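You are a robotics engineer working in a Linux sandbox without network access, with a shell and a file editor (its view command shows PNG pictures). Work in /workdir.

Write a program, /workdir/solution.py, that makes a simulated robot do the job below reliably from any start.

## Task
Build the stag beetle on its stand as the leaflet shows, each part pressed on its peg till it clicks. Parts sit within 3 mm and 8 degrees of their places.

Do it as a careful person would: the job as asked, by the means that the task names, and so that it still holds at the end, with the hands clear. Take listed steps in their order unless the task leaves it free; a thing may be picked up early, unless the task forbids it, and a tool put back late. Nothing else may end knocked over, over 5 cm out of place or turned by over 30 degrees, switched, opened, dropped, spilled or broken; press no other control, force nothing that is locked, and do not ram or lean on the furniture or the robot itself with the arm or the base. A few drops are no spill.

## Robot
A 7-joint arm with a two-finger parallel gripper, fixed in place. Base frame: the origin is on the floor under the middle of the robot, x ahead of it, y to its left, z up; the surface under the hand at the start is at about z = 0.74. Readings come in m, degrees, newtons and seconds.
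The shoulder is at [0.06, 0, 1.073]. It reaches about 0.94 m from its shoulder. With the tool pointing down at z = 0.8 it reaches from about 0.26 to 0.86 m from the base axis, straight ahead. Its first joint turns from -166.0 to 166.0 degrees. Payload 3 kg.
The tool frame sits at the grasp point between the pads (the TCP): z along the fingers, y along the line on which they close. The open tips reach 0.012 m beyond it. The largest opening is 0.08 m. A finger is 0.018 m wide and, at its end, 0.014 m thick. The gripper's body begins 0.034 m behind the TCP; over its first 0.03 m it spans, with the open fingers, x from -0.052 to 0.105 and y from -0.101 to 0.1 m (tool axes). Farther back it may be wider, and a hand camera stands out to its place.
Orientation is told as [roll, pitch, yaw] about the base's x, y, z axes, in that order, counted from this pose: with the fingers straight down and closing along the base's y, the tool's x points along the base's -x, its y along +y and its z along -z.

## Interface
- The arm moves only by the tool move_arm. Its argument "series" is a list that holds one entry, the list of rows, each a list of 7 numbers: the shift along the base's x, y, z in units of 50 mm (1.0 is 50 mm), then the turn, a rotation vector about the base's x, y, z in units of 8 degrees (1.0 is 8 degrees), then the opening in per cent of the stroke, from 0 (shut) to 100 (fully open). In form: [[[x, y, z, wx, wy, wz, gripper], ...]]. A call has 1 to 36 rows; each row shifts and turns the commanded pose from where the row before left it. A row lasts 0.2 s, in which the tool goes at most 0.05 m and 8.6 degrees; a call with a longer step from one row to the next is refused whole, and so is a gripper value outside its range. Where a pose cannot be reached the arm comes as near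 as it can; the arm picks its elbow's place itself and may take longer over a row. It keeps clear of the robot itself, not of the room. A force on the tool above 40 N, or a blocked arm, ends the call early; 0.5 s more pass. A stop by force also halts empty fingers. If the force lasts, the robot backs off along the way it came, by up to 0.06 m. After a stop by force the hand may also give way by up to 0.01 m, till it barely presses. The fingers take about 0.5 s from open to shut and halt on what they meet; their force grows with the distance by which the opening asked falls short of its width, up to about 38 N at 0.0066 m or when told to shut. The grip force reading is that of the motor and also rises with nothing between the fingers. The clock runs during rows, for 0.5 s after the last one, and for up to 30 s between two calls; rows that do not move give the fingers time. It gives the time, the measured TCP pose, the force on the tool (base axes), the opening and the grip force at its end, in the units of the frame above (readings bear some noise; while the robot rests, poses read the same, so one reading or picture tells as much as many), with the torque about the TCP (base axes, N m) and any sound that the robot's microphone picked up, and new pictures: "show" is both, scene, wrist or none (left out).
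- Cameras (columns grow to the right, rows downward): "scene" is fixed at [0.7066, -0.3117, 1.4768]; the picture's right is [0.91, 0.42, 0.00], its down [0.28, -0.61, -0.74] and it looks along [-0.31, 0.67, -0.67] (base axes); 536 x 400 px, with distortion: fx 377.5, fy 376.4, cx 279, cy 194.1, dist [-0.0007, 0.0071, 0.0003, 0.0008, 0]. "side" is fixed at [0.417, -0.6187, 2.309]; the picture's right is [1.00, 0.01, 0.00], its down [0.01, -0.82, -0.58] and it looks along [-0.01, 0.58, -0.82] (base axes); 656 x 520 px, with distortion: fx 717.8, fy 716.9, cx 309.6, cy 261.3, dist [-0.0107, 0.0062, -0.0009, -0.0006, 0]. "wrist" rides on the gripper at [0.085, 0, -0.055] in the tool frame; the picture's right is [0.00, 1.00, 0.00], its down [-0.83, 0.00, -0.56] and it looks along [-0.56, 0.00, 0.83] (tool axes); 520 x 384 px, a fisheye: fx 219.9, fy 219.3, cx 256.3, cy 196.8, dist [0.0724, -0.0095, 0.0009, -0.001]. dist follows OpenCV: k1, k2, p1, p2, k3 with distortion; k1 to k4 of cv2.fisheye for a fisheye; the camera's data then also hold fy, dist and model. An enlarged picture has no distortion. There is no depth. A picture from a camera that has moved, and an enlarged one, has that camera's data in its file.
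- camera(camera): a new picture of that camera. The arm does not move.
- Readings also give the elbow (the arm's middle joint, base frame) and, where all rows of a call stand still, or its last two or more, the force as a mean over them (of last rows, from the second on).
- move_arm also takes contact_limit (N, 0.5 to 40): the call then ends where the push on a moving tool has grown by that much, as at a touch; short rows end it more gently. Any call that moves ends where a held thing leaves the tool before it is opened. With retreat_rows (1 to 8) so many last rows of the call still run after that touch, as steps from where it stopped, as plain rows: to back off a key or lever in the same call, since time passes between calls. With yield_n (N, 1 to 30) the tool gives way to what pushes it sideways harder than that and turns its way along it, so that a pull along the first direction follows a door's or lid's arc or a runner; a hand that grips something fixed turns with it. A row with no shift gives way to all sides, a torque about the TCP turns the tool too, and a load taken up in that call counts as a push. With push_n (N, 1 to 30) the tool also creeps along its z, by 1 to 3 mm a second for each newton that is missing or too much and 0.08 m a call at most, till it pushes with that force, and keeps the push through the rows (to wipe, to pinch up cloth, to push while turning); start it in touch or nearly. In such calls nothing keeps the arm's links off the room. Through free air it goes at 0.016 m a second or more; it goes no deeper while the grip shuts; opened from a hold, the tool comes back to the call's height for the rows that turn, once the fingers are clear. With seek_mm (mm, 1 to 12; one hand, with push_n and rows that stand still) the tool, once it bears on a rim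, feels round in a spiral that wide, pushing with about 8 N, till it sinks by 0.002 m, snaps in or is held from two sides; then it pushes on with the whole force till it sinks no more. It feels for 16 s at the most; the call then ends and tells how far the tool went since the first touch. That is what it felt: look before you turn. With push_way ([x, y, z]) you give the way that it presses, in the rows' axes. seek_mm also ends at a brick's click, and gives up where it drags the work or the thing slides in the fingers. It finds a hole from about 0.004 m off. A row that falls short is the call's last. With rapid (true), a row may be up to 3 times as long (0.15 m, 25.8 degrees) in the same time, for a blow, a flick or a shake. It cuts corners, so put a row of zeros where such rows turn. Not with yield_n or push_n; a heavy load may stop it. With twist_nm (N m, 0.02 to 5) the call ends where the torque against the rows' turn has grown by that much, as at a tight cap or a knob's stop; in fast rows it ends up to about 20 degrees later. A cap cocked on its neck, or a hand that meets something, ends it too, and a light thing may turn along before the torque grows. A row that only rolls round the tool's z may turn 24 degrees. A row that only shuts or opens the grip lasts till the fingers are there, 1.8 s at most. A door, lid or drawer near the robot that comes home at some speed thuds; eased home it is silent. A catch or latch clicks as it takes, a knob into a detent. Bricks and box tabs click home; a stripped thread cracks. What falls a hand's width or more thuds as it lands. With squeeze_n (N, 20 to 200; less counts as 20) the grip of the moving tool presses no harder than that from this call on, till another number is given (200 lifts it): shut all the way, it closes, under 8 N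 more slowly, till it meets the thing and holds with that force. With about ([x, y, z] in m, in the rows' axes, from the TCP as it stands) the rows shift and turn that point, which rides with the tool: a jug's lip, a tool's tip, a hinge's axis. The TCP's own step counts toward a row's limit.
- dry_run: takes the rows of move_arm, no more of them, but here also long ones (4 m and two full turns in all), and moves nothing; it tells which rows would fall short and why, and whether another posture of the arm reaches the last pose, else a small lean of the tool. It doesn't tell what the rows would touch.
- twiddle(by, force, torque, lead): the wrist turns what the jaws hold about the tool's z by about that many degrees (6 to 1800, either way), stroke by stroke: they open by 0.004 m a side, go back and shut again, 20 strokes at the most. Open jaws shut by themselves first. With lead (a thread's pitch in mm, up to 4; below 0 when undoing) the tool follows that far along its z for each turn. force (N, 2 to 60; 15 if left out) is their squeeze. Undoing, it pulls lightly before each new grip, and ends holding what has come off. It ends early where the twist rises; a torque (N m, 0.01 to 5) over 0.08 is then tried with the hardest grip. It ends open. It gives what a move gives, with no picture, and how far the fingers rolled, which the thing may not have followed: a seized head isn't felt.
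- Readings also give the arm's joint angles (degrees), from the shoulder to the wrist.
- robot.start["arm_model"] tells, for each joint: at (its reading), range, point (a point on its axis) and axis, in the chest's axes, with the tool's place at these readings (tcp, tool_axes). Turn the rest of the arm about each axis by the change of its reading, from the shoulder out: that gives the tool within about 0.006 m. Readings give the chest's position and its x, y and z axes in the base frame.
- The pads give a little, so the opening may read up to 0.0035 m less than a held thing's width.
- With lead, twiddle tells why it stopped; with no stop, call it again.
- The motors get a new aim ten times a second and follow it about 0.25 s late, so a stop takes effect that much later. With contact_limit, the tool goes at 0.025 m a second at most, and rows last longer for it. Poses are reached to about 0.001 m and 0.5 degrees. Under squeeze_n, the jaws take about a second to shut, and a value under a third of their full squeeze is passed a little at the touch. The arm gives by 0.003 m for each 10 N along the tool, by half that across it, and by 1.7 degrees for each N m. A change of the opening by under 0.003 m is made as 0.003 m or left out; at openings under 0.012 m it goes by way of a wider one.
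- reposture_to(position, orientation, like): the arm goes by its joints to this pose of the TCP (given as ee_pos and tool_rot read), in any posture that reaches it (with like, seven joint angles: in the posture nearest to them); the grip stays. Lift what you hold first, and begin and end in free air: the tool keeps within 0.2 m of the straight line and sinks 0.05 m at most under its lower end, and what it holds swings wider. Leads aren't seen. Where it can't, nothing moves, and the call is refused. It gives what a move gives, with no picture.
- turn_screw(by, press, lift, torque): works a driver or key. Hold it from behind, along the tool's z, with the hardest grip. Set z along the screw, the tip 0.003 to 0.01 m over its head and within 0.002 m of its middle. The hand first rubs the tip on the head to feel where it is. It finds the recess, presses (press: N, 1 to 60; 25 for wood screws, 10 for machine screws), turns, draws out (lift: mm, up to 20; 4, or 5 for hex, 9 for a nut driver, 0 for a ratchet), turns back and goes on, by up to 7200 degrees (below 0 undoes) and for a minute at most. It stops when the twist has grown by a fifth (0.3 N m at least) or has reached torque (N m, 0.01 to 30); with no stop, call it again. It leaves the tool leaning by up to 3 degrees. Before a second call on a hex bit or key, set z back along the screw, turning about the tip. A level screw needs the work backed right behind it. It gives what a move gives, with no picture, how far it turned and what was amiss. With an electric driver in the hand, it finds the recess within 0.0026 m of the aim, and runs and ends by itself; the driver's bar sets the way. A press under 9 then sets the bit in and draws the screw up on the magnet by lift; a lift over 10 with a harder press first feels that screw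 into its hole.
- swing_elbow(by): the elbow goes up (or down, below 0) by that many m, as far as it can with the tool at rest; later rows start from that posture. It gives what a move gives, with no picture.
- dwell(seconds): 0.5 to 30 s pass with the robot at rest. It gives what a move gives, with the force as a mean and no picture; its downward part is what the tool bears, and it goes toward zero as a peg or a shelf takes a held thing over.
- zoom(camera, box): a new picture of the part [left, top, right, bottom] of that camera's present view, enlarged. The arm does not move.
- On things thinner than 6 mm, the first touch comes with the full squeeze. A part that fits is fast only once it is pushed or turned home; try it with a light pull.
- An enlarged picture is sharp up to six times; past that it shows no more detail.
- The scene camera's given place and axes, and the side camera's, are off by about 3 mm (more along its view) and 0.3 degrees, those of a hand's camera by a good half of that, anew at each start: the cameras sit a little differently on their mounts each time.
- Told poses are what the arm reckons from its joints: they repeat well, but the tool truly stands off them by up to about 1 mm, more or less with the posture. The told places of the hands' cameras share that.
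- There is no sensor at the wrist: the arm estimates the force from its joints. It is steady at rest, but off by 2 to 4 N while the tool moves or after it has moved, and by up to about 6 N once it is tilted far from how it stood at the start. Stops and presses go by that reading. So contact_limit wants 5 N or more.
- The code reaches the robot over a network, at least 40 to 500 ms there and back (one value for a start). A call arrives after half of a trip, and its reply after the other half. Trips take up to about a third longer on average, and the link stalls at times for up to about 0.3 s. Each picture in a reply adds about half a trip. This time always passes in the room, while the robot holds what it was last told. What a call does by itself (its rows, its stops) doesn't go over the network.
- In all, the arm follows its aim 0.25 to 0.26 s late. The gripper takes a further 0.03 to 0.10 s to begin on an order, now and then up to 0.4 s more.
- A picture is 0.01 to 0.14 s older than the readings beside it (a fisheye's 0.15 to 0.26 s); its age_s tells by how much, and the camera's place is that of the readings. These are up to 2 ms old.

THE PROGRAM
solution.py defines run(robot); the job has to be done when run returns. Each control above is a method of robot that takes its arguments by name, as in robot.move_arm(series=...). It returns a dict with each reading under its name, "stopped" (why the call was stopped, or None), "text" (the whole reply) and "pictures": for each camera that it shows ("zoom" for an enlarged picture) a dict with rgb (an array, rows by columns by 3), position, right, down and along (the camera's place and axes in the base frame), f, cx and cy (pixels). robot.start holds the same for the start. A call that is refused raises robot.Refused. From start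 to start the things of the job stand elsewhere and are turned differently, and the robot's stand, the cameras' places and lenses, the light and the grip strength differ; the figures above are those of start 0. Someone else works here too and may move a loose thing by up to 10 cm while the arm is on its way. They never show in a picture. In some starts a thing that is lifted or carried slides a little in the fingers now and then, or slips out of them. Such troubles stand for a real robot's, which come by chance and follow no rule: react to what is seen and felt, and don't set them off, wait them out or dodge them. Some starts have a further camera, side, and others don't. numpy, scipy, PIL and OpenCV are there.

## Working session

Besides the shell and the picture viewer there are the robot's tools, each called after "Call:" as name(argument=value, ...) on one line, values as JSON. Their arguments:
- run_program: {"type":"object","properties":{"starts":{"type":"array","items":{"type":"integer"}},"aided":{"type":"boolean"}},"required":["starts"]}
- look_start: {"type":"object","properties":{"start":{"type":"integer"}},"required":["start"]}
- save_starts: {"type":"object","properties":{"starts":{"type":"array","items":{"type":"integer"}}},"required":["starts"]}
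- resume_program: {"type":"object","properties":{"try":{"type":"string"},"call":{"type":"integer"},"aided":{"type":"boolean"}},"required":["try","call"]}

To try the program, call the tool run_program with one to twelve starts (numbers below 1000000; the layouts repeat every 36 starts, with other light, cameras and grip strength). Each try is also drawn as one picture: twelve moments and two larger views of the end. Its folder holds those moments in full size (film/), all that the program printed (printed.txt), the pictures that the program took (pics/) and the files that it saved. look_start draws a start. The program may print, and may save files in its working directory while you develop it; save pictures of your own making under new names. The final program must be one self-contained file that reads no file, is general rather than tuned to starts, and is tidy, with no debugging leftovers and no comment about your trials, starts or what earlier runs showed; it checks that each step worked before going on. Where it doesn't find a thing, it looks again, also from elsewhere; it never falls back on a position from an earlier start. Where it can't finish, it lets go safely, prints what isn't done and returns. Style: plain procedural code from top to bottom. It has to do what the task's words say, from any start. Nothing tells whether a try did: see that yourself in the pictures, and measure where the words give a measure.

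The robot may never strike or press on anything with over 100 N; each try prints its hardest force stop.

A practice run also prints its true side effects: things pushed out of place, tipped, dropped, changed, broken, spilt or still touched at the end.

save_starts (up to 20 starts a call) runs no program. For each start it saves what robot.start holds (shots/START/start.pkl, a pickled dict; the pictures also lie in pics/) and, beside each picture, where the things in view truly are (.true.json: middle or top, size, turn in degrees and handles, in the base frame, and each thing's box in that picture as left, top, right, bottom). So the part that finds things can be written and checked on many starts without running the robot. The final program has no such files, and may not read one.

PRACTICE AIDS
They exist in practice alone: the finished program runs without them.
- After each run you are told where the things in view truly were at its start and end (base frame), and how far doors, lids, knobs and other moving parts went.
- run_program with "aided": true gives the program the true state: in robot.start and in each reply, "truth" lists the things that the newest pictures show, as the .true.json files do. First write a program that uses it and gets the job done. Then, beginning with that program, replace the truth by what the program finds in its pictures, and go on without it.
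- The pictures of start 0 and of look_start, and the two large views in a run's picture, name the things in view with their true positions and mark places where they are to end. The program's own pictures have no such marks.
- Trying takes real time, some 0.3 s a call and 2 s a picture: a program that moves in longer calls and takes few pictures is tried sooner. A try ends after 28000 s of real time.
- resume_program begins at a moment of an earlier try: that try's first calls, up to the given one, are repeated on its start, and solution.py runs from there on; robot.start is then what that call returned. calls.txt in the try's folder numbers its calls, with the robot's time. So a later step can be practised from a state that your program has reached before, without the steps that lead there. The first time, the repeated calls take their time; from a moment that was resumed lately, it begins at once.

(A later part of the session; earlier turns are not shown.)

```bash
cd /workdir && cat src/e_find.py src/f_survey.py
```

```text
# ---------------------------------------------------------------- recognising parts

# The darkness of the words STAG BEETLE, in cells 1 mm wide and 2 mm high.
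LETTERING = ["26353447351482115433411265461472332732332562447100273230",
             "26762149113568149113311176472482401934100560038000193400",
             "34363148225117526435611175373472242832411561047224273240"]


def tones(rgb, white):
    r, g, b = np.moveaxis(np.log(rgb / white + 0.08), -1, 0)
    return np.stack([r - g, g - b, (r + g + b) / 3], -1)


def expose(view, cast):
    """Notes the colour that the mat has in this picture, going by the mat and the wood in it."""
    rgb = cv2.resize(view["rgb"], None, fx=0.2, fy=0.2, interpolation=cv2.INTER_AREA).reshape(-1, 3)
    view["white"] = cast * np.percentile(rgb.mean(1), 80)
    for _ in range(2):
        t = tones(rgb, view["white"])
        level = np.r_[t[(abs(t[:, :2]) < 0.045).all(1), 2] - 0.08,
                      t[(abs(t[:, :2] - PAINTS["wood"][:2]) < 0.07).all(1), 2] + 0.28]
        if len(level) > 100:
            view["white"] = view["white"] * np.exp(np.percentile(level, 60))


def likeness(t, colour):
    hue_a, hue_b, light, tolerance = PAINTS[colour]
    hue = ((t[..., 0] - hue_a) ** 2 + (t[..., 1] - hue_b) ** 2) / tolerance ** 2
    alike = np.exp(-0.5 * hue - 0.5 * (np.maximum(abs(t[..., 2] - light) - 0.2, 0) / 0.25) ** 2)
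    glare = 0.8 * (t[..., 2] > 0.17) if colour == "label" else 0
    return np.maximum(alike, glare)


def middle_of(name):
    return (SURFACES[name].max(0) + SURFACES[name].min(0)) / 2


def radius_of(name):
    return np.linalg.norm(SURFACES[name] - middle_of(name), axis=1).max()


def painted_points(view, name, T, others=()):
    """For each colour of the shape, pixels well inside its visible patches."""
    pixels = project(view, apply(T, SURFACES[name]))
    low, high = pixels.min(0).clip(0, 2000), pixels.max(0).clip(1, 2000)
    step = max(np.sqrt(np.prod(high - low)) / 90, 0.5)
    grid = plane_grid(np.arange(low[0], high[0] + step, step), np.arange(low[1], high[1] + step, step))[..., :2]
    depth, colours = first_hit(view, grid.reshape(-1, 2), [(name, T)])
    colours[first_hit(view, grid.reshape(-1, 2), others)[0] < depth] = ""
    patches = {}
    for colour in sorted(set(colours) & set(PAINTS)):
        patch = (colours.reshape(grid.shape[:2]) == colour) & in_picture(view, grid)
        inside = grid[cv2.erode(patch.astype(np.uint8), np.ones((3, 3)), borderValue=0) > 0]
        if len(inside) > 3:
            patches[colour] = inside
    return patches


def edge_share(view, name, T, others=()):
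    """The share of the outline that lies on edges, and the length of outline in view, in mm."""
    scale = view["f"] / np.linalg.norm(apply(T, middle_of(name)) - view["pose"][:3, 3])
    slack = max(0.55 * scale, 1.0)
    points, _, edges, weight = nearest_edges(view, name, T, others, np.ceil(2 * slack))
    miss = np.linalg.norm(project(view, apply(T, points)) - edges, axis=1)
    return np.exp(-0.5 * (miss[weight > 0] / slack) ** 2).sum() / max(len(miss), 1), 3 * len(miss) / scale


def agreement(view, name, T, others=()):
    """How well the picture shows the shape at this pose, from 0 to 1."""
    paint = [likeness(tones(sample(view["rgb"], pixels[None, ::len(pixels) // 500 + 1]), view["white"]), colour).mean()
             for colour, pixels in painted_points(view, name, T, others).items()]
    if not paint:
        return 0.0
    return edge_share(view, name, T, others)[0] * np.sqrt(np.mean(np.minimum(np.array(paint) / 0.6, 1)))


def settle(views, name, T, others=(), reach=7.0):
    """Fits the place and the turn of a shape that lies flat, from a pose up to the reach off."""
    middle = pose(*middle_of(name))

    def moved(x):
        return T @ middle @ pose(x[0], x[1], 0, x[2]) @ inverse(middle)

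    spread = (reach, reach, reach * 40 / radius_of(name))
    return moved(align(lambda x: [(v, name, moved(x), [*others, *v["fingers"]]) for v in views],
                       spread, (4, 3, 2), spread))


def template(name):
    """The top view as marks: (channel, weight, x, y), where a channel is a colour or an edge's direction."""
    middle = middle_of(name)
    view = {"pose": pose(*middle + (0, 0, 1000)) @ DOWN, "f": 2000.0, "cx": 300, "cy": 300,
            "rgb": np.zeros((600, 600, 3))}
    points, normals, _ = outline(view, name, np.eye(4))
    picked = np.linspace(0, len(points) - 1, 44).astype(int)
    marks = [(np.degrees(np.arctan2(ny, -nx)), 0.5 / 44, *(p - middle)[:2])
             for p, (nx, ny) in zip(points[picked], normals[picked])]
    patches = painted_points(view, name, np.eye(4))
    for colour, pixels in patches.items():
        n = int(np.clip(np.sqrt(len(pixels)) / 2, 6, 18))
        picked = np.random.default_rng(0).choice(len(pixels), n)
        marks += [(colour, 0.5 / len(patches) / n, (300 - u) / 2, (v - 300) / 2) for u, v in pixels[picked]]
    return marks


def channels(view, points):
    """Maps of each colour's likeness and each edge direction, at every second point of a 1 mm grid."""
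    rgb, seen = top_view(view, points)
    seen &= ~np.isfinite(first_hit(view, project(view, points[::4, ::4]).reshape(-1, 2), view["fingers"])[0]).reshape(
        points[::4, ::4].shape[:2]).repeat(4, 0).repeat(4, 1)[:len(seen), :seen.shape[1]]
    t = tones(cv2.GaussianBlur(rgb, (0, 0), 0.7), view["white"]).astype(np.float32)
    maps = {colour: cv2.dilate(likeness(t, colour) * seen, np.ones((3, 3))) for colour in PAINTS}
    gx, gy = (cv2.Sobel(t * np.float32([1.5, 1.5, 1]), -1, *d) / 8 for d in ((1, 0), (0, 1)))
    xx, yy, xy = (gx * gx).sum(-1), (gy * gy).sum(-1), (gx * gy).sum(-1)
    strength, direction = np.clip(np.sqrt(xx + yy) / 0.08 - 0.2, 0, 1) * seen, np.arctan2(2 * xy, xx - yy)
    for k in range(12):
        fits = np.exp(6 * (np.cos(direction - np.radians(30 * k)) - 1))
        maps[k] = cv2.dilate((strength * fits).astype(np.float32), np.ones((4, 4)))
    return {key: np.pad((image[::2, ::2] * 255).astype(np.uint16), 90) for key, image in maps.items()}


def candidates(view, mat, templates):
    """For each name, the few (score, pose) at which its top view fits the picture best."""
    height, width = view["rgb"].shape[:2]
    way, eye = rays(view, np.array([(0, 0), (width, 0), (0, height), (width, height)])), view["pose"][:3, 3]
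    ground = apply(inverse(mat), eye + way * ((mat[2, 3] - eye[2]) / np.minimum(way[:, 2], -0.3))[:, None])[:, :2]
    low, high = np.maximum(ground.min(0), (-680, -230)), np.minimum(ground.max(0), (680, 280))
    found, maps = {name: [] for name in templates}, {}
    if (high - low < 20).any():
        return found
    for name, marks in templates.items():
        level = {"stand": 37, "name plate": 12}.get(name, 18 if name in MIDDLE_PARTS else 7)
        grid = plane_grid(np.arange(low[0], high[0]), np.arange(low[1], high[1]), level)
        if level not in maps:
            maps[level] = channels(view, apply(mat, grid))
        grid = grid[::2, ::2]
        rows, columns = grid.shape[:2]
        peaks = []
        for yaw in range(0, 360, 5 if radius_of(name) > 45 else 8):
            total = np.zeros((rows, columns), np.uint16)
            spots = 90 + np.round(apply(pose(yaw=yaw), [(*m[2:], 0) for m in marks]) / 2).astype(int)
            for (key, weight, _, _), (u, v, _) in zip(marks, spots):
                key = key if key in PAINTS else round((key + yaw) / 15) % 12
                total += maps[level][key][v:v + rows, u:u + columns] * round(weight * 220)
            for _ in range(2):
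                _, score, _, (u, v) = cv2.minMaxLoc(total)
                peaks.append((score / 255 / 220, *grid[v, u, :2], yaw))
                cv2.circle(total, (u, v), 10, 0, -1)
        kept = []
        for peak in sorted(peaks, reverse=True):
            if len(kept) < 4 and all(np.hypot(*np.subtract(peak, k)[1:3]) > 15 or abs(wrap(peak[3] - k[3])) > 25
                                     for k in kept):
                kept.append(peak)
        found[name] = [(score, mat @ pose(x, y, 0, yaw) @ pose(*-middle_of(name)[:2])) for score, x, y, yaw in kept]
    return found


def lettering_match(view, T):
    """How well the name plate's words read the right way up at this pose, from -1 to 1."""
    label = top_view(view, apply(T, plane_grid(np.arange(-30, 30, 0.25), np.arange(5, -5, -0.25), 15)))[0]
    words = np.array([[int(c) for c in row] for row in LETTERING], np.float32).repeat(8, 0).repeat(4, 1)
    return cv2.matchTemplate(cv2.GaussianBlur(-label.sum(-1), (0, 0), 1.5), words, cv2.TM_CCOEFF_NORMED).max()


def overlap(name, T, other, U):
    """Whether two things would lie in the same place."""
    if np.linalg.norm(apply(T, middle_of(name)) - apply(U, middle_of(other))) > radius_of(name) + radius_of(other):
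        return False
    a, b = ({*map(tuple, apply(V, SURFACES[n])[:, :2] // 3)} for n, V in ((name, T), (other, U)))
    return len(a & b) > 0.4 * min(len(a), len(b))


def recognise(views, mat, names, known):
    """The poses of those named things that the pictures show, apart from where the known things lie."""
    rough, templates = {name: [] for name in names}, {name: template(name) for name in names}
    for view in views:
        for name, found in candidates(view, mat, templates).items():
            rough[name] += [(score, T, view) for score, T in found]
    rated = []
    for name in names:
        free = [c for c in rough[name] if not any(overlap(name, c[1], *thing) for thing in known.items())]
        for _, T, view in sorted(free, key=lambda c: -c[0])[:8]:
            T = settle([view], name, T)
            if name == "name plate":
                T = max(T, T @ pose(yaw=180), key=lambda U: lettering_match(view, U))
            rated.append((agreement(view, name, T, view["fingers"]), name, T))
    poses = {}
    for score, name, T in sorted(rated, key=lambda r: -r[0]):
        if score > 0.45 and name not in poses and not any(overlap(name, T, *thing) for thing in poses.items()):
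            poses[name] = T
    return poses


# ---------------------------------------------------------------- getting to know the table

WALL = 268.0


def leaflet(xs, foot):
    """Points on a tent-shaped leaflet whose front foot runs through the (xs, foot) of the mat's frame."""
    heights = np.arange(0, 301, 8)
    front = [(x, y + 0.145 * z, z) for x, y in zip(xs[::2], foot[::2]) for z in heights]
    ends = [(xs[k], y, z) for k in (0, -1) for z in heights for y in np.arange(foot[k] + 0.145 * z, WALL, 8)]
    return np.array(front + ends)


def begin(robot):
    """The job's state, with a cautious guess of the room that holds until the room is measured."""
    job = {"robot": robot, "poses": {}, "fitted": [], "held": None, "correction": np.eye(4), "cast": np.ones(3),
           "opening": 80.0, "wall": WALL - 18, "mat": find_mat(robot.start["pictures"]), "failed": [], "lost": set(),
           "pulled": 0.0, "clicked": False, "on peg": None, "misses": 0, "levels": [], "stand levels": []}
    shape_stand([])
    note(job, robot.start)
    job["aim"] = job["tool"]
    job["lens"] = view_of(robot.start["pictures"]["wrist"])
    job["mount"] = inverse(job["tool"]) @ job["lens"]["pose"]
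    xs = np.arange(-800, 801, 8)
    beside = plane_grid(np.r_[-700:-470:20, 480:701:20], np.arange(-160, 200, 20), 200).reshape(-1, 3)
    job["room"] = apply(job["mat"], np.vstack([leaflet(xs, 0 * xs + 155), beside]))
    return job


def overview(job):
    """Pictures from high above all along the table, and of each end from two more places."""
    mat, views, ends = job["mat"], [], []
    side = np.sign(apply(inverse(mat), job["tool"][:3, 3])[0]) or 1
    for x in side * np.array([510, 350, 180, 0, -180, -350, -510]):
        view = look_at(job, apply(mat, (x, 35, 0)), 235, 400, yaw_of(mat) + 180)
        views += [view] if view else []
        if view and abs(x) > 500:
            ends.append([view])
            for shift in ((0, -75, 0), (-np.sign(x) * 65, 35, 0)):
                if travel(job, pose(*mat[:3, :3] @ shift) @ job["aim"]):
                    ends[-1].append(photograph(job, disc(apply(mat, (1.05 * x, -10, 30)), 175)))
    return views, ends


def colour_cast(views, mat):
    """The mat's hue under this light."""
    grid = apply(mat, plane_grid(np.arange(-410, 411, 5), np.arange(-140, 141, 5)))
    colours = np.vstack([rgb[seen & (rgb.max(-1) < 250)] for rgb, seen in (top_view(view, grid) for view in views)])
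    return np.median(colours / (colours.mean(1, keepdims=True) + 1e-6), axis=0)


def calibrate(job):
    """Finds how the camera really sits on the hand, and the table's height, from pictures of the bare stand."""
    stand = job["poses"]["stand"]
    views = [look_at(job, apply(stand, (0, 30, DECK)), 55, 190, yaw_of(stand) + turn, slant)
             for turn, slant in ((160, 32), (90, 0), (90, 38), (20, 32))]
    views = [view for view in views if view]
    if len(views) < 3:
        return False
    stand = settle(views, "stand", stand, reach=8)

    def setup(x):
        return [({**view, "pose": view["pose"] @ twist(x[:3], x[3:6])}, "stand", stand @ pose(*x[6:]), view["fingers"])
                for view in views]

    x = align(setup, (2, 2, 3, 0.2, 0.2, 0.2, 4, 4, 1, 2), (24, 18, 14, 10, 7, 5, 3, 2, 2))
    if min(edge_share(*item)[0] for item in setup(x)) < 0.5:
        return False
    job["correction"] = job["correction"] @ twist(x[:3], x[3:6])
    job["poses"]["stand"] = stand @ pose(*x[6:])
    job["mat"][2, 3] = job["poses"]["stand"][2, 3]
    return True


def back_strip(views, mat, xs, ys):
    """Where some picture shows bare wood behind the mat, and where all of them show paper."""
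    grid = apply(mat, plane_grid(xs, ys))
    wood = np.zeros(grid.shape[:2], bool)
    paper = ~wood
    for view in views:
        rgb, seen = top_view(view, grid)
        t = tones(rgb, view["white"])
        warm = (t[..., 0] > 0.14) & (t[..., 1] > 0.15)
        wood |= seen & warm
        paper &= ~seen | (~warm & (t[..., 2] > -0.8))
    return wood, paper


def find_wall(job, views):
    """Squares the mat's frame up with the line along which the wood ends."""
    xs, ys = np.r_[-530:-250:4, 250:530:4], np.arange(220, 300)
    wood = cv2.erode(back_strip(views, job["mat"], xs, ys)[0].astype(np.uint8), np.ones((9, 1)), anchor=(0, 8))
    edge = (wood * ys[:, None]).max(0)
    found = abs(edge - WALL) < 25
    if min(found[xs < 0].sum(), found[xs > 0].sum()) > 15:
        slope, middle = theilslopes(edge[found], xs[found], method="joint")[:2]
        job["mat"] = job["mat"] @ pose(0, middle - WALL, 0, np.degrees(slope))
        job["wall"] = WALL - 2


def find_leaflets(views, mat):
    """Points on the leaflets that stand behind the mat."""
    xs, ys = np.arange(-720, 721, 4), np.arange(163, WALL)
    paper = back_strip(views, mat, xs, ys)[1]
    paper[-1] = True
    foot = ndimage.median_filter(ys[paper.argmax(0)], 3)
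    standing = ndimage.binary_closing(foot < WALL - 25, np.ones(9))
    runs = ndimage.label(ndimage.binary_opening(standing, np.ones(22)) | (abs(xs) < 170) | (abs(xs) > 640))[0]
    points = []
    for run, in ndimage.find_objects(runs):
        x, y = xs[run], foot[run]
        slope = np.clip(theilslopes(y, x)[0], -0.07, 0.07) if x[0] < 0 < x[-1] else 0
        x_wider = np.arange(x[0] - 4, x[-1] + 5, 4)
        points.append(leaflet(x_wider, min(np.percentile(y - slope * x, 25), 200) - 3 + slope * x_wider))
    return apply(mat, np.vstack(points))


def edge_points(view, others, table):
    """The places of the picture's edges, found by matching it with the others height by height."""
    pixels = plane_grid(*(np.arange(0, n, 2) for n in view["rgb"].shape[1::-1]))[..., :2]
    way, eye = rays(view, pixels.reshape(-1, 2)).reshape(*pixels.shape[:2], 3), view["pose"][:3, 3]
    corners, heights = ([0, 0, -1, -1], [0, -1, 0, -1]), np.arange(-8, 190, 2.0)

    def detail(image):
        return image - cv2.blur(image, (5, 5))

    def product(a, b):
        return cv2.blur((a * b).sum(-1), (5, 5))

    own = detail(sample(view["soft"], pixels))
    scores = np.zeros((len(heights), *pixels.shape[:2]), np.float32)
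    for score, z in zip(scores, heights):
        plane = eye + way[corners] * ((table + z - eye[2]) / way[corners][:, 2:])
        for other in others:
            warp = cv2.getPerspectiveTransform(np.float32(project(other, plane)), np.float32(pixels[corners] / 2))
            theirs = detail(cv2.warpPerspective(other["soft"], warp, pixels.shape[1::-1]))
            score += 2 * product(own, theirs) / (product(own, own) + product(theirs, theirs) + 0.05) / len(others)
    best, z = scores.max(0), heights[scores.argmax(0)]
    rival = np.where(abs(heights[:, None, None] - z) > 12, scores, -1).max(0)
    sure = (best > 0.6) & (best > rival + 0.08) & ((own * own).sum(-1) > 0.7 * product(own, own)) & (z > 6)
    return eye + way[sure] * ((table + z[sure] - eye[2]) / way[sure][:, 2])[:, None]


def find_neighbours(job, views):
    """Points on the things that stand beside the mat, filled in down to the table."""
    mat, parts = job["mat"], KDTree(things_as_points(job)[:, :2])
    clouds = [edge_points(view, [v for v in views if v is not view], mat[2, 3]) for view in views]
    points = np.vstack(clouds)
    seen_by = sum(KDTree(cloud).query(points)[0] < 5 for cloud in clouds)
    x, y, _ = apply(inverse(mat), points).T
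    points = points[(seen_by > 1) & (abs(x) > 440) & (abs(y) < 170) & (parts.query(points[:, :2])[0] > 7)]
    tops = np.unique((points / 3).round() * 3, axis=0)
    columns = np.vstack([(tops / (3, 3, 9) - (0, 0, drop)).round() * (3, 3, 9) for drop in range(1, 21)])
    return np.vstack([tops, np.unique(columns[columns[:, 2] > mat[2, 3]], axis=0)])


def survey(job):
    """Finds the stand, the parts and what surrounds them. Tells whether the stand is there."""
    views, ends = overview(job)
    if not views:
        return False
    everything = views + [view for end in ends for view in end[1:]]
    job["cast"] = colour_cast(views, job["mat"])
    for view in everything:
        expose(view, job["cast"])
    job["poses"] = recognise(views, job["mat"], ["stand"], {})
    told = inverse(job["correction"])
    if not job["poses"] or not calibrate(job):
        return False
    for view in everything:
        view["pose"] = view["pose"] @ told @ job["correction"]
    find_wall(job, views)
    job["poses"].update(recognise(views, job["mat"], ORDER, job["poses"]))
    job["room"] = np.vstack([find_leaflets(views, job["mat"])]
                            + [find_neighbours(job, end) for end in ends if len(end) > 1])
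    return True
```

```bash
cd /workdir && cat src/g_plan.py
```

```text
# ---------------------------------------------------------------- choosing grips and places

# In a part's frame: the pads' middle (x, y), the fingertips' height, the pads' heading and the width between them.
FITTING_GRIPS = {
    "hind leg": [(-3.5, 0, 7, 0, 14)], "middle leg": [(-1, 0, 7, 0, 14)], "front leg": [(-2, 0, 7, 0, 14)],
    "jaw": [(0, -2.5, 7, 90, 14)], "feeler": [(0.3, 0, 7, 0, 14)], "wing": [(20, 2.2, 3, 5.2, 6.5)],
    "wing case": [(-0.5, 0, 2.5, 0, 14)], "thorax": [(0, -2, 12.5, 90, 55.4), (0, 13, 19.5, 90, 38.6)],
    "abdomen": [(0, 2.3, 5, 90, 47.5)], "head": [(0, 9.5, 13.8, 0, 35)], "neck shield": [(0, -0.5, 14, 90, 61)],
    "name plate": [(0, 0, 3, 90, 63.6)]}
# Grips that only serve to lay a part somewhere else.
SPARE_GRIPS = {
    "hind leg": [(18.5, -10.9, 1.2, -30.5, 12), (-3.5, 0, 1.2, 0, 14), (42, -44, 1.2, -79, 7)],
    "middle leg": [(21, -1.2, 1.2, -3.8, 12), (-1, 0, 1.2, 0, 14), (54, -18.5, 1.2, -53, 7)],
    "front leg": [(19.5, 5.3, 1.2, 15.5, 12), (-2, 0, 1.2, 0, 14), (45, 28.5, 1.2, 65, 7)],
    "jaw": [(0, -2.5, 1.2, 90, 14), (7.5, 16, 1.2, 56, 11.5), (11, 44, 1.2, 90, 23)],
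    "feeler": [(17.3, 6.9, 1.2, 21.8, 4.6), (26.8, 29, 1.2, 82, 10)],
    "wing": [(-3, 0, 2.8, 0, 14), (52, 3.7, 2.8, -4, 6)],
    "wing case": [(58, 8, 2, 8, 39.5), (58, 8, 2, 28, 43), (58, 8, 2, -12, 43), (80, 10, 2, 6, 36)],
    "thorax": [(0, 1, 8, 0, 47.5), (0, 1, 8, 90, 55.4)],
    "abdomen": [(0, -5, 4, 0, 60), (0, -1, 4, 60, 53), (0, -1, 4, 120, 53), (0, -4, 4, 30, 60), (0, -4, 4, 150, 60)],
    "head": [(0, 9.5, 8, 0, 35), (0, 9.5, 8, 20, 47), (0, 9.5, 8, -20, 47), (0, 6.5, 8, 90, 77.2)],
    "neck shield": [(0, -0.5, 8, 0, 31), (0, -0.5, 8, 20, 37), (0, -0.5, 8, -20, 37), (0, -0.5, 8, 90, 61)],
    "name plate": [(0, 0, 2, 0, 17.7)]}
STAND_GRIPS = {"stand": [(0, -95, 19.2, 90, 16)]}
# Spots on a part's top on which the shut fingertips can press; the first lies over the socket.
TOUCHES = {
    "hind leg": [(-1, 0, 11), (21.6, -12.7, 12.2), (44, -54, 8)],
    "middle leg": [(-1, 0, 11), (23.7, -1.4, 12), (58, -24, 8)],
    "front leg": [(-1, 0, 11), (20.4, 5.5, 12.7), (48, 35, 8.3)],
    "jaw": [(0, -1, 11), (15, 30, 11.8)], "feeler": [(0, 0, 11), (26.3, 29, 6.4)],
    "wing": [(-1, 0, 11), (70, -18, 1.8), (96, -21, 1.8), (48, -21, 1.8), (75, -32, 1.8)],
    "wing case": [(-1, 0, 11), (58, 8, 16), (55, -1, 14.5), (61, 17, 14.5), (80, 11, 14.5)],
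    "thorax": [(0, 14, 38.7)], "abdomen": [(0, -4, 22)], "head": [(0, 4.5, 24)], "neck shield": [(0, -0.5, 27)],
    "name plate": [(0, 0, 15.2), (-22, 0, 15.2), (22, 0, 15.2)]}
# The parts that leave the fingers no room to press them while they are held: the height at which they're let go.
LET_GO = {"wing": 1.0, **{kind: 4.3 for kind in LIMB_PEGS}}


def kind_of(name):
    return name.replace("left ", "").replace("right ", "")


def grips_of(name, table):
    """The tool's poses in the part's frame for the table's grips, either way round and leaning."""
    grips, left = [], name.startswith("left")
    hub_hidden = table is FITTING_GRIPS and name not in MIDDLE_PARTS
    for rank, (x, y, tips, heading, width) in enumerate(table[kind_of(name)]):
        x, heading = (-x, 180 - heading) if left else (x, heading)
        opening = np.clip(width + 9, 13, 80)
        for flip in (0, 180):
            for lean in range(-16, 41, 8):
                tip = pose(x, y, tips + 9 * abs(np.sin(np.radians(lean))), heading + flip) @ pose(x=-0.15 * lean)
                T = tip @ hand_pose(0, 0, 0, 0, lean) @ pose(z=-12)
                own = apply(inverse(T), SURFACES[name][::1 + 3 * (name == "stand")])
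                if min(box_gap(own, box) for box in HAND + finger_boxes(width + 2, opening)) > 0:
                    grips.append({"pose": T, "width": width, "opening": opening, "key": (name, x, y, heading + flip),
                                  "cost": 3 * rank + 0.5 * abs(lean) + (flip / 12 if hub_hidden else 0)})
    return grips


def touches_of(name, spots, yaw=0.0):
    """Like grips, the tool's poses at which the shut fingertips or their lower edge lie on the spots."""
    touches, sign = [], -1 if name.startswith("left") else 1
    for (x, y, z), heading, lean in product(spots, range(0, 360, 10), (-30, -20, -10, 0, 12, 26, 38, 46)):
        T = hand_pose(sign * x, y, z, yaw + heading, lean) @ pose(9 * np.sign(lean), 0, -12)
        own = apply(inverse(T), near(SURFACES[name], (sign * x, y), 40))
        over = -min(box_gap(own, box) for box in [(-9, 9, -14, 14, -34, 12)] + finger_boxes(0, 0)[1:3])
        if over < 0.8:
            touches.append({"pose": T, "width": 0, "opening": 0, "key": (name, x, y, (yaw + heading) % 360 // 90),
                            "cost": abs(lean) + 8 * max(over, 0) + 2 * spots.index((x, y, z))})
    return touches


def strain(job, T, narrowest, widest, points):
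    """How tight it is for the arm to come straight down to a pose: 0 with room to spare, infinite with none."""
    _, span, last_joint = posture(T)
    spare = min((709 - span) / 3, (160 - abs(last_joint + 45)) / 1.5)
    fingers = finger_boxes(narrowest, widest)
    beside = points[points[:, 2] > apply(T, box_corners(fingers))[:, 2].min() + (1.0 if widest == 0 else -0.7)]
    for dz in (0, 15, 35, 55):
        U = raised(T, dz)
        if not reachable(U):
            return np.inf
        spare = min(spare, 2 * boxes_gap(job, U, fingers, beside) - 1.5)
        spare = min(spare, hand_gap(job, U, points) - 4) if spare > 0 else spare
        if spare <= 0:
            return np.inf
    return 3 * max(0, 8 - spare)


def placing_grips(job, name, stand, points):
    """The grips with which the part can be set on its peg, with the cost of doing so, the cheapest first."""
    seat = raised(stand @ SEATS[name], LET_GO.get(kind_of(name), 0) + 1.5)
    points = near(points, seat[:3, 3], 380)
    grips = [{**g, "cost": g["cost"] + strain(job, seat @ g["pose"], g["width"], g["width"] + 4, points)}
             for g in grips_of(name, FITTING_GRIPS)]
    return sorted((g for g in grips if np.isfinite(g["cost"])), key=lambda g: g["cost"])


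def best_grip(job, name, T, grips, points, ends=()):
    """The cheapest of the grips for which there is room with the thing at this pose and the end poses, or None."""
    points = near(points, T[:3, 3], 450)
    best, least = None, np.inf
    for grip in sorted(grips, key=lambda g: g["cost"]):
        cost = grip["cost"] + job["failed"].count(grip["key"]) * 25
        for U in (T, *ends):
            if cost < least:
                cost += strain(job, U @ grip["pose"], grip["width"], grip["opening"], points)
        if cost < least:
            best, least = grip, cost
    return best


def lifting_grip(job, name, T, grips, points):
    """The best grip, unless something hangs over the part."""
    body = apply(T, SURFACES[name][::5])
    above = near(points[points[:, 2] > T[2, 3] + 28], body.mean(0), 90)
    if len(above) and KDTree(above[:, :2]).query(body[:, :2])[0].min() < 2:
        return None
    return best_grip(job, name, T, grips, points)


def all_grips(name):
    return grips_of(name, SPARE_GRIPS) + grips_of(name, FITTING_GRIPS)


def beetle_points(job, name):
    """Points on the parts that go on the stand before this one."""
    return np.vstack([np.zeros((0, 3))] + [apply(job["poses"]["stand"] @ SEATS[part], SURFACES[part][::3])
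                                           for part in ORDER[:ORDER.index(name)]])


def floor_gaps(job, bodies, points):
    """How far each of many sets of points in the mat's frame keeps from the points, as seen from above."""
    def cells(p):
        return (p[..., 1] + 300).astype(int).clip(0, 599), (p[..., 0] + 700).astype(int).clip(0, 1399)

    ground = np.ones((600, 1400), np.uint8)
    ground[cells(apply(inverse(job["mat"]), points))] = 0
    return cv2.distanceTransform(ground, cv2.DIST_L2, 3)[cells(bodies)].min(-1)


def free_spot(job, name, T, grip, next_grips, later):
    """A pose on the mat to which the grip can take the part from T, and where one of the next grips works."""
    mat, middle, points = job["mat"], middle_of(name) * (1, 1, 0), obstacles(job, [name])
    places = plane_grid(np.arange(-400, 401, 20), np.arange(-130, 131, 20)).reshape(-1, 3)
    far = np.linalg.norm(apply(mat, places) - SHOULDER, axis=1)
    way = np.linalg.norm(apply(mat, places) - apply(T, middle), axis=1)
    spots = []
    for turn in range(-180, 180, 20):
        U = pose(yaw=yaw_of(T) - yaw_of(mat) + turn) @ pose(*-middle)
        bodies = places[:, None] + apply(U, SURFACES[name][::12])
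        gap = np.minimum(floor_gaps(job, bodies, later), ((425, 155) - abs(bodies[..., :2])).min((1, 2)))
        cost = way / 15 + abs(turn) / 15 + np.maximum(30 - gap, 0) + np.maximum(far - 720, 0) / 4
        spots += [(c, mat @ pose(*place) @ U) for c, place in zip(cost[gap > 8], places[gap > 8])]
    spots = [U for _, U in sorted(spots, key=lambda spot: spot[0]) if reachable(U @ grip["pose"])
             and any(reachable(U @ g["pose"]) for g in next_grips[:4])]
    for U in spots[:60] + spots[60::12]:
        if strain(job, U @ grip["pose"], grip["width"], grip["opening"], points) < 15 and any(
                strain(job, U @ g["pose"], g["width"], g["opening"], later) < 15 for g in next_grips[:4]):
            return U
    return None


def slides(job, name, T, points):
    """The free ways for a part along the mat, each as its length and two shifts from T, the shortest first."""
    mat = job["mat"]
    body, cells = apply(inverse(mat) @ T, SURFACES[name][::6]), plane_grid(np.arange(-25, 26), np.arange(-25, 26))
    gaps = floor_gaps(job, body + 10 * cells[:, :, None], points[points[:, 2] < mat[2, 3] + body[:, 2].max() + 3])
    low, high = np.minimum((-428, -158, 0) - body.min(0), 0), np.maximum((428, 158, 0) - body.max(0), 0)
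    on_mat = ((10 * cells >= low) & (10 * cells <= high)).all(-1)
    free = {(x, y) for x, y, _ in cells[on_mat & (gaps > min(5, gaps[25, 25] - 0.5))]}

    def straight_from(start):
        for dx, dy in product((-1, 0, 1), repeat=2):
            x, y = start[0] + dx, start[1] + dy
            while (dx or dy) and (x, y) in free:
                yield x, y
                x, y = x + dx, y + dy

    ways = {}
    for corner in [(0, 0), *straight_from((0, 0))]:
        for end in straight_from(corner):
            length = 10 * (np.hypot(*corner) + np.hypot(*np.subtract(end, corner))) + 5 * any(corner)
            if length < ways.get(end, [np.inf])[0] and (length < 80 or end[0] % 2 == end[1] % 2 == 0):
                ways[end] = (length, *(mat[:3, :2] @ cell * 10 for cell in (corner, end)))
    return sorted(ways.values(), key=lambda way: way[0] + 0.2 * way[2] @ mat[:3, 1])


def free_drag(job, name, T, next_grips, later, longest=400):
    """A touch and two shifts through which it can drag the part to where one of the next grips works; or None."""
    points, later = near(obstacles(job, [name]), T[:3, 3], 600), near(later, T[:3, 3], 600)
    touches = [t for t in touches_of(name, TOUCHES[kind_of(name)], yaw_of(job["mat"]) - yaw_of(T))
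               if np.isfinite(strain(job, T @ t["pose"], 0, 0, points))]
    tries = 0
    for length, corner, end in slides(job, name, T, points) if touches else ():
        goal = pose(*end) @ T
        grip = length <= longest and tries < 30 and lifting_grip(job, name, goal, next_grips, later)
        if grip and strain(job, goal @ grip["pose"], grip["width"], grip["opening"], later) < 9:
            path = [pose(*shift) @ T for shift in (end, corner, (corner + end) / 2, corner / 2)]
            touch, tries = best_grip(job, name, T, touches, points, path), tries + 1
            if touch:
                return touch, (corner, end)
    return None
```

```bash
cd /workdir && cat src/h_build.py
```

```text
# ---------------------------------------------------------------- looking closely

def around(job, name, T):
    """The other things near enough to hide a thing or to show behind it."""
    middle = apply(T, middle_of(name))
    return [(other, U) for other, U in job["poses"].items() if other != name and other not in job["lost"]
            and np.linalg.norm(apply(U, middle_of(other)) - middle) < radius_of(name) + radius_of(other) + 30]


def refit(views, name, T, others, pivot, spread, search=None):
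    """Fits a pose by shifts along and turns about the pivot's axes, each about its spread."""
    scale = views[-1]["f"] / np.linalg.norm((pivot - views[-1]["pose"])[:3, 3])

    def moved(x):
        return pivot @ twist(x[:3], x[3:]) @ inverse(pivot) @ T

    return moved(align(lambda x: [(v, name, moved(x), [*others, *v["fingers"]]) for v in views], spread,
                       [max(2, round(mm * scale)) for mm in (1.4, 1.0, 0.7, 0.5, 0.5)], search))


def shows(view, name, T, others):
    """Whether a close picture shows the thing at this pose. Gloss may hide its colours."""
    scene = [*others, *view["fingers"]]
    return edge_share(view, name, T, scene)[0] > 0.52 or agreement(view, name, T, scene) > 0.38


def look_over(job, point):
    """Brings the poses of the things around a point up to date, and looks there for those that are missing."""
    view = look_at(job, np.r_[point[:2], job["mat"][2, 3]], 160, 290)
    if not view:
        return
    for name, T in list(job["poses"].items()):
        if in_picture(view, project(view, apply(T, SURFACES[name][::20]))).mean() > 0.9:
            others = around(job, name, T)
            T = settle([view], name, T, others, 5)
            if agreement(view, name, T, others + view["fingers"]) > 0.45:
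                job["poses"][name] = T
                job["lost"].discard(name)
            else:
                job["lost"].add(name)
    known = {name: T for name, T in job["poses"].items() if name not in job["lost"]}
    missing = [name for name in ["stand"] + ORDER if name not in [*known, *job["fitted"], job["held"]]]
    found = recognise([view], job["mat"], missing, known)
    job["poses"].update(found)
    job["lost"] -= set(found)


def find(job, name):
    """Makes sure that the thing's pose is known, searching from where it was last seen outwards."""
    last = apply(job["poses"][name], middle_of(name)) if name in job["poses"] else job["tool"][:3, 3]
    places = apply(job["mat"], plane_grid(np.arange(-425, 426, 170), (-80, 80)).reshape(-1, 3))
    for point in [last] * (name in job["poses"]) + sorted(places, key=lambda p: np.linalg.norm(p - last)):
        if name in job["poses"] and name not in job["lost"]:
            break
        look_over(job, point)
    return name in job["poses"] and name not in job["lost"]


# ---------------------------------------------------------------- handling things on the table

def close_in(job, name, grip):
    """Comes down to just above a grip or a touch, and measures the thing's pose on the way."""
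    views, points = [], obstacles(job, [name])
    for height, search in ((55, (7, 7, 0, 0, 0, 7)), (16, None)):
        T = job["poses"][name]
        target = T @ grip["pose"]
        if not (move(job, [raised(target, height)], rest=2, contact_limit=8) if views
                else travel(job, raised(target, height), grip["opening"], rest=4)):
            return False
        views.append(photograph(job, near(apply(T, SURFACES[name]), target[:3, 3], 70)))
        others, middle = around(job, name, T), pose(*middle_of(name))
        level = job["mat"][2, 3]
        if not search:
            job["levels"].append(refit(views, name, T, others, T @ middle, (3, 3, 1, 0.02, 0.02, 3))[2, 3])
            job["mat"][2, 3] = np.median(job["levels"] + [level])
            level = job["mat"][2, 3] + np.clip(0.6 * (job["levels"][-1] - job["mat"][2, 3]), -0.5, 0.5)
        T = pose(*T[:2, 3], level, yaw_of(T))
        T = refit(views[-1:], name, T, others, T @ middle, (3, 3, 0.01, 0.01, 0.01, 3), search)
        if not shows(views[-1], name, T, others):
            job["lost"].add(name)
            return False
        job["poses"][name] = T
        if not has_room(job, T @ grip["pose"], grip["width"], grip["opening"], points):
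            return False
    return True


def rise(job, height=50, opening=None):
    """Opens the fingers as told, and goes straight up."""
    if opening is not None:
        move(job, [], opening, rest=1)
    return move(job, [raised(job["aim"], height)])


def back_off(job, name, grip):
    """Leaves a thing after a grip or a touch went wrong, and looks over its surroundings."""
    rise(job, opening=max(grip["opening"], job["width"]))
    if name not in job["lost"]:
        job["failed"].append(grip["key"])
    look_over(job, apply(job["poses"][name], middle_of(name)))


def take_hold(job, name, grip):
    """Shuts the fingers on a thing. Tells whether they hold it."""
    if close_in(job, name, grip):
        target = job["poses"][name] @ grip["pose"]
        aim = led(job, target)
        move(job, [raised(aim, 13), aim], step=4, rest=1, contact_limit=8)
        if job["tool"][2, 3] - target[2, 3] < 2.2:
            move(job, [], 0, rest=1)
            if abs(job["width"] + 1 - grip["width"]) < 2.5 + 0.12 * grip["width"]:
                return True
    back_off(job, name, grip)
    return False


def still_held(job):
    """Tells whether the fingers still hold the part; if not, notes that it has to be sought below them."""
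    if job["held"] and job["width"] < 1.5:
        T = job["tool"] @ job["in hand"]
        job["poses"][job["held"]] = pose(*T[:2, 3], job["mat"][2, 3], yaw_of(T))
        job["lost"].add(job["held"])
        job["held"] = None
    return job["held"] is not None


def pick_up(job, name, grip):
    if not take_hold(job, name, grip):
        return False
    job["held"], job["grip"], job["source"] = name, grip, job["poses"].pop(name)
    job["in hand"] = inverse(job["tool"]) @ job["source"]
    rise(job, 30)
    return still_held(job)


def lay_down(job, spot):
    """Lays the held part on the mat at this pose."""
    name, grip = job["held"], job["grip"]
    target = spot @ grip["pose"]
    lowest = apply(target @ job["in hand"], SURFACES[name])[:, 2].min() - spot[2, 3]
    if travel(job, raised(target, 25 - min(lowest, 0))):
        move(job, [raised(target, 6)], contact_limit=6)
        move(job, [led(job, raised(target, 0.5))], step=2, rest=1, contact_limit=6)
        if still_held(job):
            job["poses"][name], job["held"] = spot, None
            rise(job, opening=grip["opening"])
    still_held(job)


def drag(job, name, touch, shifts):
    """Draws a part along the mat under the shut fingertips."""
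    if close_in(job, name, touch):
        target = job["poses"][name] @ touch["pose"]
        aim = led(job, target)
        move(job, [raised(aim, 13), raised(aim, 1)], step=4, contact_limit=8)
        if job["tool"][2, 3] - target[2, 3] < 4:
            move(job, [raised(aim, -2.5)], step=2, rest=1)
            move(job, [pose(*shift) @ job["aim"] for shift in shifts], step=5, rest=2, contact_limit=18)
            job["poses"][name] = pose(*(job["tool"] - target)[:2, 3]) @ job["poses"][name]
            rise(job)
            return
    back_off(job, name, touch)


def relocate(job, name, next_grips):
    """Takes a part to, or towards, where one of the next grips will work. Tells whether there was a way to try."""
    T, points = job["poses"][name], obstacles(job, [name])
    later = np.vstack([points, beetle_points(job, name)])
    grip = lifting_grip(job, name, T, all_grips(name), points)
    flat = kind_of(name) in ("wing", "wing case")
    plan = free_drag(job, name, T, next_grips, later, 400 if flat else 100) if flat or not grip else None
    spot = free_spot(job, name, T, grip, next_grips, later) if grip and not plan else None
    if spot is not None:
        if pick_up(job, name, grip):
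            lay_down(job, spot)
        return True
    plan = plan or free_drag(job, name, T, *((next_grips, later) if grip else (all_grips(name), points)))
    if plan:
        drag(job, name, *plan)
    return bool(plan)


def slide_stand(job, distance):
    """Pulls the stand away from the wall by the name plate's peg, or pushes it back, if the way is free."""
    stand, points = job["poses"]["stand"], obstacles(job, ["stand"])
    path = [pose(*-d * job["mat"][:3, 1]) @ stand for d in np.linspace(0, distance, 7)[1:]]
    tree = KDTree(near(points, stand[:3, 3], 300))
    body = np.vstack([SURFACES["stand"], SURFACES["bare stand"]])[::3]
    if any(tree.query(apply(T, body), distance_upper_bound=4)[0].min() < 4 for T in path):
        return
    grip = best_grip(job, "stand", stand, grips_of("stand", STAND_GRIPS), points, path[1::2])
    if grip and take_hold(job, "stand", grip):
        before = job["tool"]
        move(job, [path[-1] @ inverse(stand) @ job["aim"]], step=4, rest=2, contact_limit=18)
        job["poses"]["stand"] = pose(*(job["tool"] - before)[:2, 3]) @ job["poses"]["stand"]
        job["pulled"] += (before - job["tool"])[:3, 3] @ job["mat"][:3, 1]
        rise(job, opening=grip["opening"])


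def make_room(job):
    """Keeps the stand far enough from the leaflet for the hand, and in the end within 40 mm of where it was."""
    waiting = [name for name in ORDER[4:10] + ["head"] if name not in job["fitted"]]
    if not waiting and job["pulled"] > 42 and "name plate" not in job["fitted"]:
        slide_stand(job, 36 - job["pulled"])
    for distance in range(0, 71 - int(job["pulled"]), 10):
        stand = pose(*-distance * job["mat"][:3, 1]) @ job["poses"]["stand"]
        if all(any(g["cost"] < (20 if distance else 26) for g in placing_grips(job, name, stand, job["room"]))
               for name in waiting):
            if distance:
                slide_stand(job, distance)
            break


def clear_way(job, name):
    """Moves one of the parts that this part would shut in from its place. Tells whether it tried to."""
    stand = job["poses"]["stand"]
    placed = apply(stand @ SEATS[name], SURFACES[name])
    tree, reach = KDTree(placed[:, :2]), ORDER.index(name) + 1
    for other in [part for part in ORDER[reach:] if part in job["poses"] and part not in job["lost"]]:
        T = job["poses"][other]
        if tree.query(apply(T, SURFACES[other][::10])[:, :2])[0].min() < 110:
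            later = np.vstack([obstacles(job, [name, other] + ORDER[reach:ORDER.index(other)]), placed])
            if not lifting_grip(job, other, T, all_grips(other), later):
                if relocate(job, other, placing_grips(job, other, stand, job["room"]) or all_grips(other)):
                    return True
    return False


# ---------------------------------------------------------------- fitting parts

# Where to feel for a peg after each miss, ahead of and beside the place that the pictures give.
FEELING = [(0, 0), (0, 0), (1.5, 0), (-1.5, 0), (0, 0), (0, 1.5), (0, -1.5)]


def sight(job, name, radius, pitch=0.0):
    """A picture from which it is measured how the part lies in the hand and where the stand is, or None."""
    stand, held = job["poses"]["stand"], job["tool"] @ job["in hand"]
    seat, pads = stand @ SEATS[name], job["tool"] @ pose(z=6)
    view = photograph(job, np.vstack([disc(apply(held, (0, 0, 8)), radius), disc(seat[:3, 3], radius)]))
    scene = [("stand", stand), *view["fingers"]]
    fits = [refit([view], name, held, scene[:1], pads, (1, 1, 0.02, 0.1, 0.1 + pitch / 3, 2), (2, 1.5, 0, 0, pitch, 2))]
    if edge_share(view, name, fits[0], scene)[0] < 0.6:
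        fits.append(refit([view], name, held, scene[:1], pads, (4, 1, 3, 1, 10, 2), (7, 1, 6, 0, 20, 2)))
    shares = [edge_share(view, name, T, scene)[0] for T in fits]
    held = fits[-1] if shares[-1] > shares[0] + 0.12 else fits[0]
    job["in hand"] = inverse(job["tool"]) @ held
    view["fingers"].append((name, held))
    stand = refit([view], "stand", stand, [], seat, (2, 2, 0.01, 0.01, 0.01, 1),
                  np.multiply((6, 6, 0, 0, 0, 3), 1 if radius > 50 else 0.3).tolist())
    if edge_share(view, "stand", stand, view["fingers"])[0] < 0.35:
        job["lost"].add("stand")
        return None
    job["poses"]["stand"] = pose(*stand[:2, 3], job["poses"]["stand"][2, 3], yaw_of(stand))
    return view if max(shares) > 0.35 else None


def level_stand(job, name, views):
    """Measures the stand's height from two pictures, and goes by the middle one of all such measurements."""
    stand = job["poses"]["stand"]
    seat = stand @ SEATS[name]
    job["stand levels"].append(refit(views, "stand", stand, [], seat, (2, 2, 1, 0.01, 0.01, 1))[2, 3])
    stand = pose(*stand[:2, 3], np.median(job["stand levels"]), yaw_of(stand))
    job["poses"]["stand"] = refit(views, "stand", stand, [], seat, (2, 2, 0.01, 0.01, 0.01, 1))


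def off_seat(job, name):
    """The held part's pose as seen from its seat."""
    return inverse(job["poses"]["stand"] @ SEATS[name]) @ job["tool"] @ job["in hand"]


def seated_tool(job, name):
    return job["poses"]["stand"] @ SEATS[name] @ inverse(job["in hand"])


def wiggle_down(job, target, clear, top):
    """Lines the part up at a clear height and goes down in small circles, so that the peg's top finds the hole."""
    for height in (clear + 1, clear, clear - 0.3):
        move(job, [led(job, raised(target, height))], step=2, rest=2, contact_limit=6)
        if height == clear and np.hypot(*(job["tool"] - target)[:2, 3]) < 0.5:
            break
    aim = led(job, target)
    circles = [pose(1.1 * np.cos(1.25 * k), 1.1 * np.sin(1.25 * k), z) @ aim
               for k, z in enumerate(np.linspace(clear - 1, top - 4, 24 if clear < top + 2 else 31))]
    move(job, [*circles, raised(aim, top - 5.5)], step=1.8, rest=3, contact_limit=12)


def press(job, seated):
    """Pushes straight down beyond a tool pose, harder each time and giving way sideways, till there is a click."""
    unloaded, aim = job["force"] * (1, 1, 0), led(job, seated)
    for depth in np.arange(2, 22, 2.5):
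        if not move(job, [raised(aim, -depth)], step=1.5, rest=3, contact_limit=30):
            break
        push = job["force"] - unloaded
        if job["clicked"] or push[2] > 31:
            break
        aim = pose(*0.15 * push[:2]) @ aim
    move(job, [raised(job["tool"], -0.5)], rest=1)


def lower_onto_peg(job, name):
    """Carries the held part to its peg and lowers it, pressing if the grip allows. Tells whether it's on the peg."""
    top = 6.5 if name == "name plate" else 8 if name in MIDDLE_PARTS else 9
    clear, swing = 12.7 if name in BODY_PEGS else top + 1.5, 12 if kind_of(name) == "wing" else 0
    for attempt in range(4):
        target = seated_tool(job, name)
        if not (move(job, [raised(job["aim"], 14), raised(target, 45)], rest=4) if attempt
                else travel(job, raised(target, 45), rest=4)):
            return False
        above = sight(job, name, 55, swing if attempt else 0)
        target = seated_tool(job, name)
        if (not above or tilt_of(job["in hand"] @ job["grip"]["pose"]) > 9 + swing / 2
                or not has_room(job, raised(target, 6), job["width"], job["width"], obstacles(job))
                or not move(job, [raised(target, clear + 2.5)], rest=2, contact_limit=8)):
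            return False
        close = sight(job, name, 36)
        if not close:
            return False
        level_stand(job, name, [above, close])
        aside = pose(yaw=yaw_of(target @ DOWN))[:3, :2] @ FEELING[job["misses"] % len(FEELING)]
        wiggle_down(job, pose(*aside) @ seated_tool(job, name), clear, top)
        if not still_held(job):
            return False
        seen = sight(job, name, 45, swing)
        off = off_seat(job, name)
        if seen and np.hypot(*off[:2, 3]) < 3 and off[2, 3] < top + 0.5 and tilt_of(off) < 6:
            if kind_of(name) not in LET_GO:
                press(job, raised(job["tool"], -off[2, 3]))
            if job["clicked"] or off_seat(job, name)[2, 3] < top - 3.2:
                return True
        job["misses"] += 1
    return False


def set_in_place(job, name):
    """Puts the held part on its peg and lets go of it."""
    job["clicked"] = False
    if lower_onto_peg(job, name) or job["clicked"]:
        lower = LET_GO.get(kind_of(name), np.inf) - off_seat(job, name)[2, 3]
        if lower < 0:
            move(job, [raised(job["aim"], lower)], step=1, rest=1, contact_limit=6)
        width, points = job["grip"]["width"], obstacles(job)
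        play = next((d for d in (9, 7) if has_room(job, job["tool"], width, width + d + 1, points)), 4)
        job["held"], job["on peg"] = None, name
        job["poses"][name] = job["poses"]["stand"] @ SEATS[name]
        rise(job, 32, width + play)


def seen_on_peg(job, name):
    """Tells whether a picture from where the hand is shows the part on its peg."""
    stand = job["poses"]["stand"]
    seat = stand @ SEATS[name]
    view = photograph(job, disc(apply(seat, (0, 0, 8)), 50))
    stand = refit([view], "stand", stand, [(name, seat)], seat, (2, 2, 0.01, 0.01, 0.01, 1), (4, 4, 0, 0, 0, 2))
    if edge_share(view, "stand", stand, [(name, seat), *view["fingers"]])[0] > 0.4:
        job["poses"]["stand"] = pose(*stand[:2, 3], job["poses"]["stand"][2, 3], yaw_of(stand))
    seat, tilt = job["poses"]["stand"] @ SEATS[name], 0.1 if job["clicked"] else 5
    scene = [("stand", job["poses"]["stand"])]
    T = refit([view], name, seat, scene, seat, (1, 1, 0.2 * tilt, tilt, tilt, 1), (1, 1, 0.3 * tilt, tilt, tilt, 1))
    job["poses"][name] = seat
    return shows(view, name, T, scene)


def press_with_fingertips(job, name):
    """Presses a part that sits loosely on its peg home."""
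    seat, yaw = job["poses"][name], yaw_of(job["aim"] @ DOWN)
    touches = [{**t, "cost": t["cost"] + abs(wrap(yaw_of(seat @ t["pose"] @ DOWN) - yaw)) / 15}
               for t in touches_of(name, TOUCHES[kind_of(name)][:1])]
    touch = best_grip(job, name, seat, touches, obstacles(job, [name]))
    if touch:
        target = seat @ touch["pose"]
        job["failed"].append(touch["key"])
        if travel(job, raised(target, 24), 0, rest=1):
            move(job, [raised(target, 9)], rest=2, contact_limit=8)
            press(job, target)
            rise(job, 32)


def fasten(job, name):
    """Counts the part on its peg as fitted if it has clicked, and else presses it or finds that it isn't there."""
    there = seen_on_peg(job, name)
    if not there:
        move(job, [], 0, rest=1)
    if not there and job["width"] > 1.5:
        job["held"], job["on peg"] = name, None
        del job["poses"][name]
    elif not job["clicked"] and (there or job["misses"] % 2 == 0):
        press_with_fingertips(job, name)
        job["misses"] += not job["clicked"]
    elif not job["clicked"]:
        job["on peg"] = None
        job["lost"].add(name)
    if job["clicked"] and job["on peg"]:
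        job["on peg"] = None
        del job["poses"][name]
        job["fitted"].append(name)
        shape_stand(job["fitted"])


def put_back(job):
    """Lays a part that couldn't be fitted back on the mat."""
    if still_held(job):
        rise(job, 25)
        lay_down(job, job["source"])
    if still_held(job):
        spot = free_spot(job, job["held"], job["source"], job["grip"], [job["grip"]], obstacles(job))
        if spot is not None:
            lay_down(job, spot)


def work_on(job, name):
    """Takes the next step towards fitting a part. Tells whether there was one."""
    if job["on peg"]:
        fasten(job, name)
        put_back(job)
        return job["held"] is None
    if not (find(job, "stand") and find(job, name)):
        return False
    make_room(job)
    if job["lost"] & {"stand", name} or clear_way(job, name):
        return True
    points = obstacles(job, [name])
    grips = placing_grips(job, name, job["poses"]["stand"], points)
    grip = lifting_grip(job, name, job["poses"][name], grips, points)
    if not grip:
        return bool(grips) and relocate(job, name, grips)
    if pick_up(job, name, grip):
        set_in_place(job, name)
    put_back(job)
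    return job["held"] is None


def withdraw(job):
    """Takes the open hand up and away from the beetle."""
    put_back(job)
    x, y, _ = apply(job["mat"], (0, -170, 0))
    above = hand_pose(x, y, TABLE + 260, np.degrees(np.arctan2(y, x)) + 45)
    if job["held"] is None:
        rise(job, 40)
        travel(job, above, 80)


def run(robot):
    job = begin(robot)
    try:
        if survey(job) or survey(job):
            for name in ORDER:
                find(job, name)
            for name in ORDER:
                job["misses"] = 0
                for _ in range(16):
                    if name in job["fitted"] or not work_on(job, name):
                        break
                if name not in job["fitted"]:
                    break
        withdraw(job)
    except robot.Refused as refusal:
        print("The robot refused a call:", refusal)
    left = [name for name in ORDER if name not in job["fitted"]]
    print("Not fitted: " + ", ".join(left) if left else "The beetle is built.")
```

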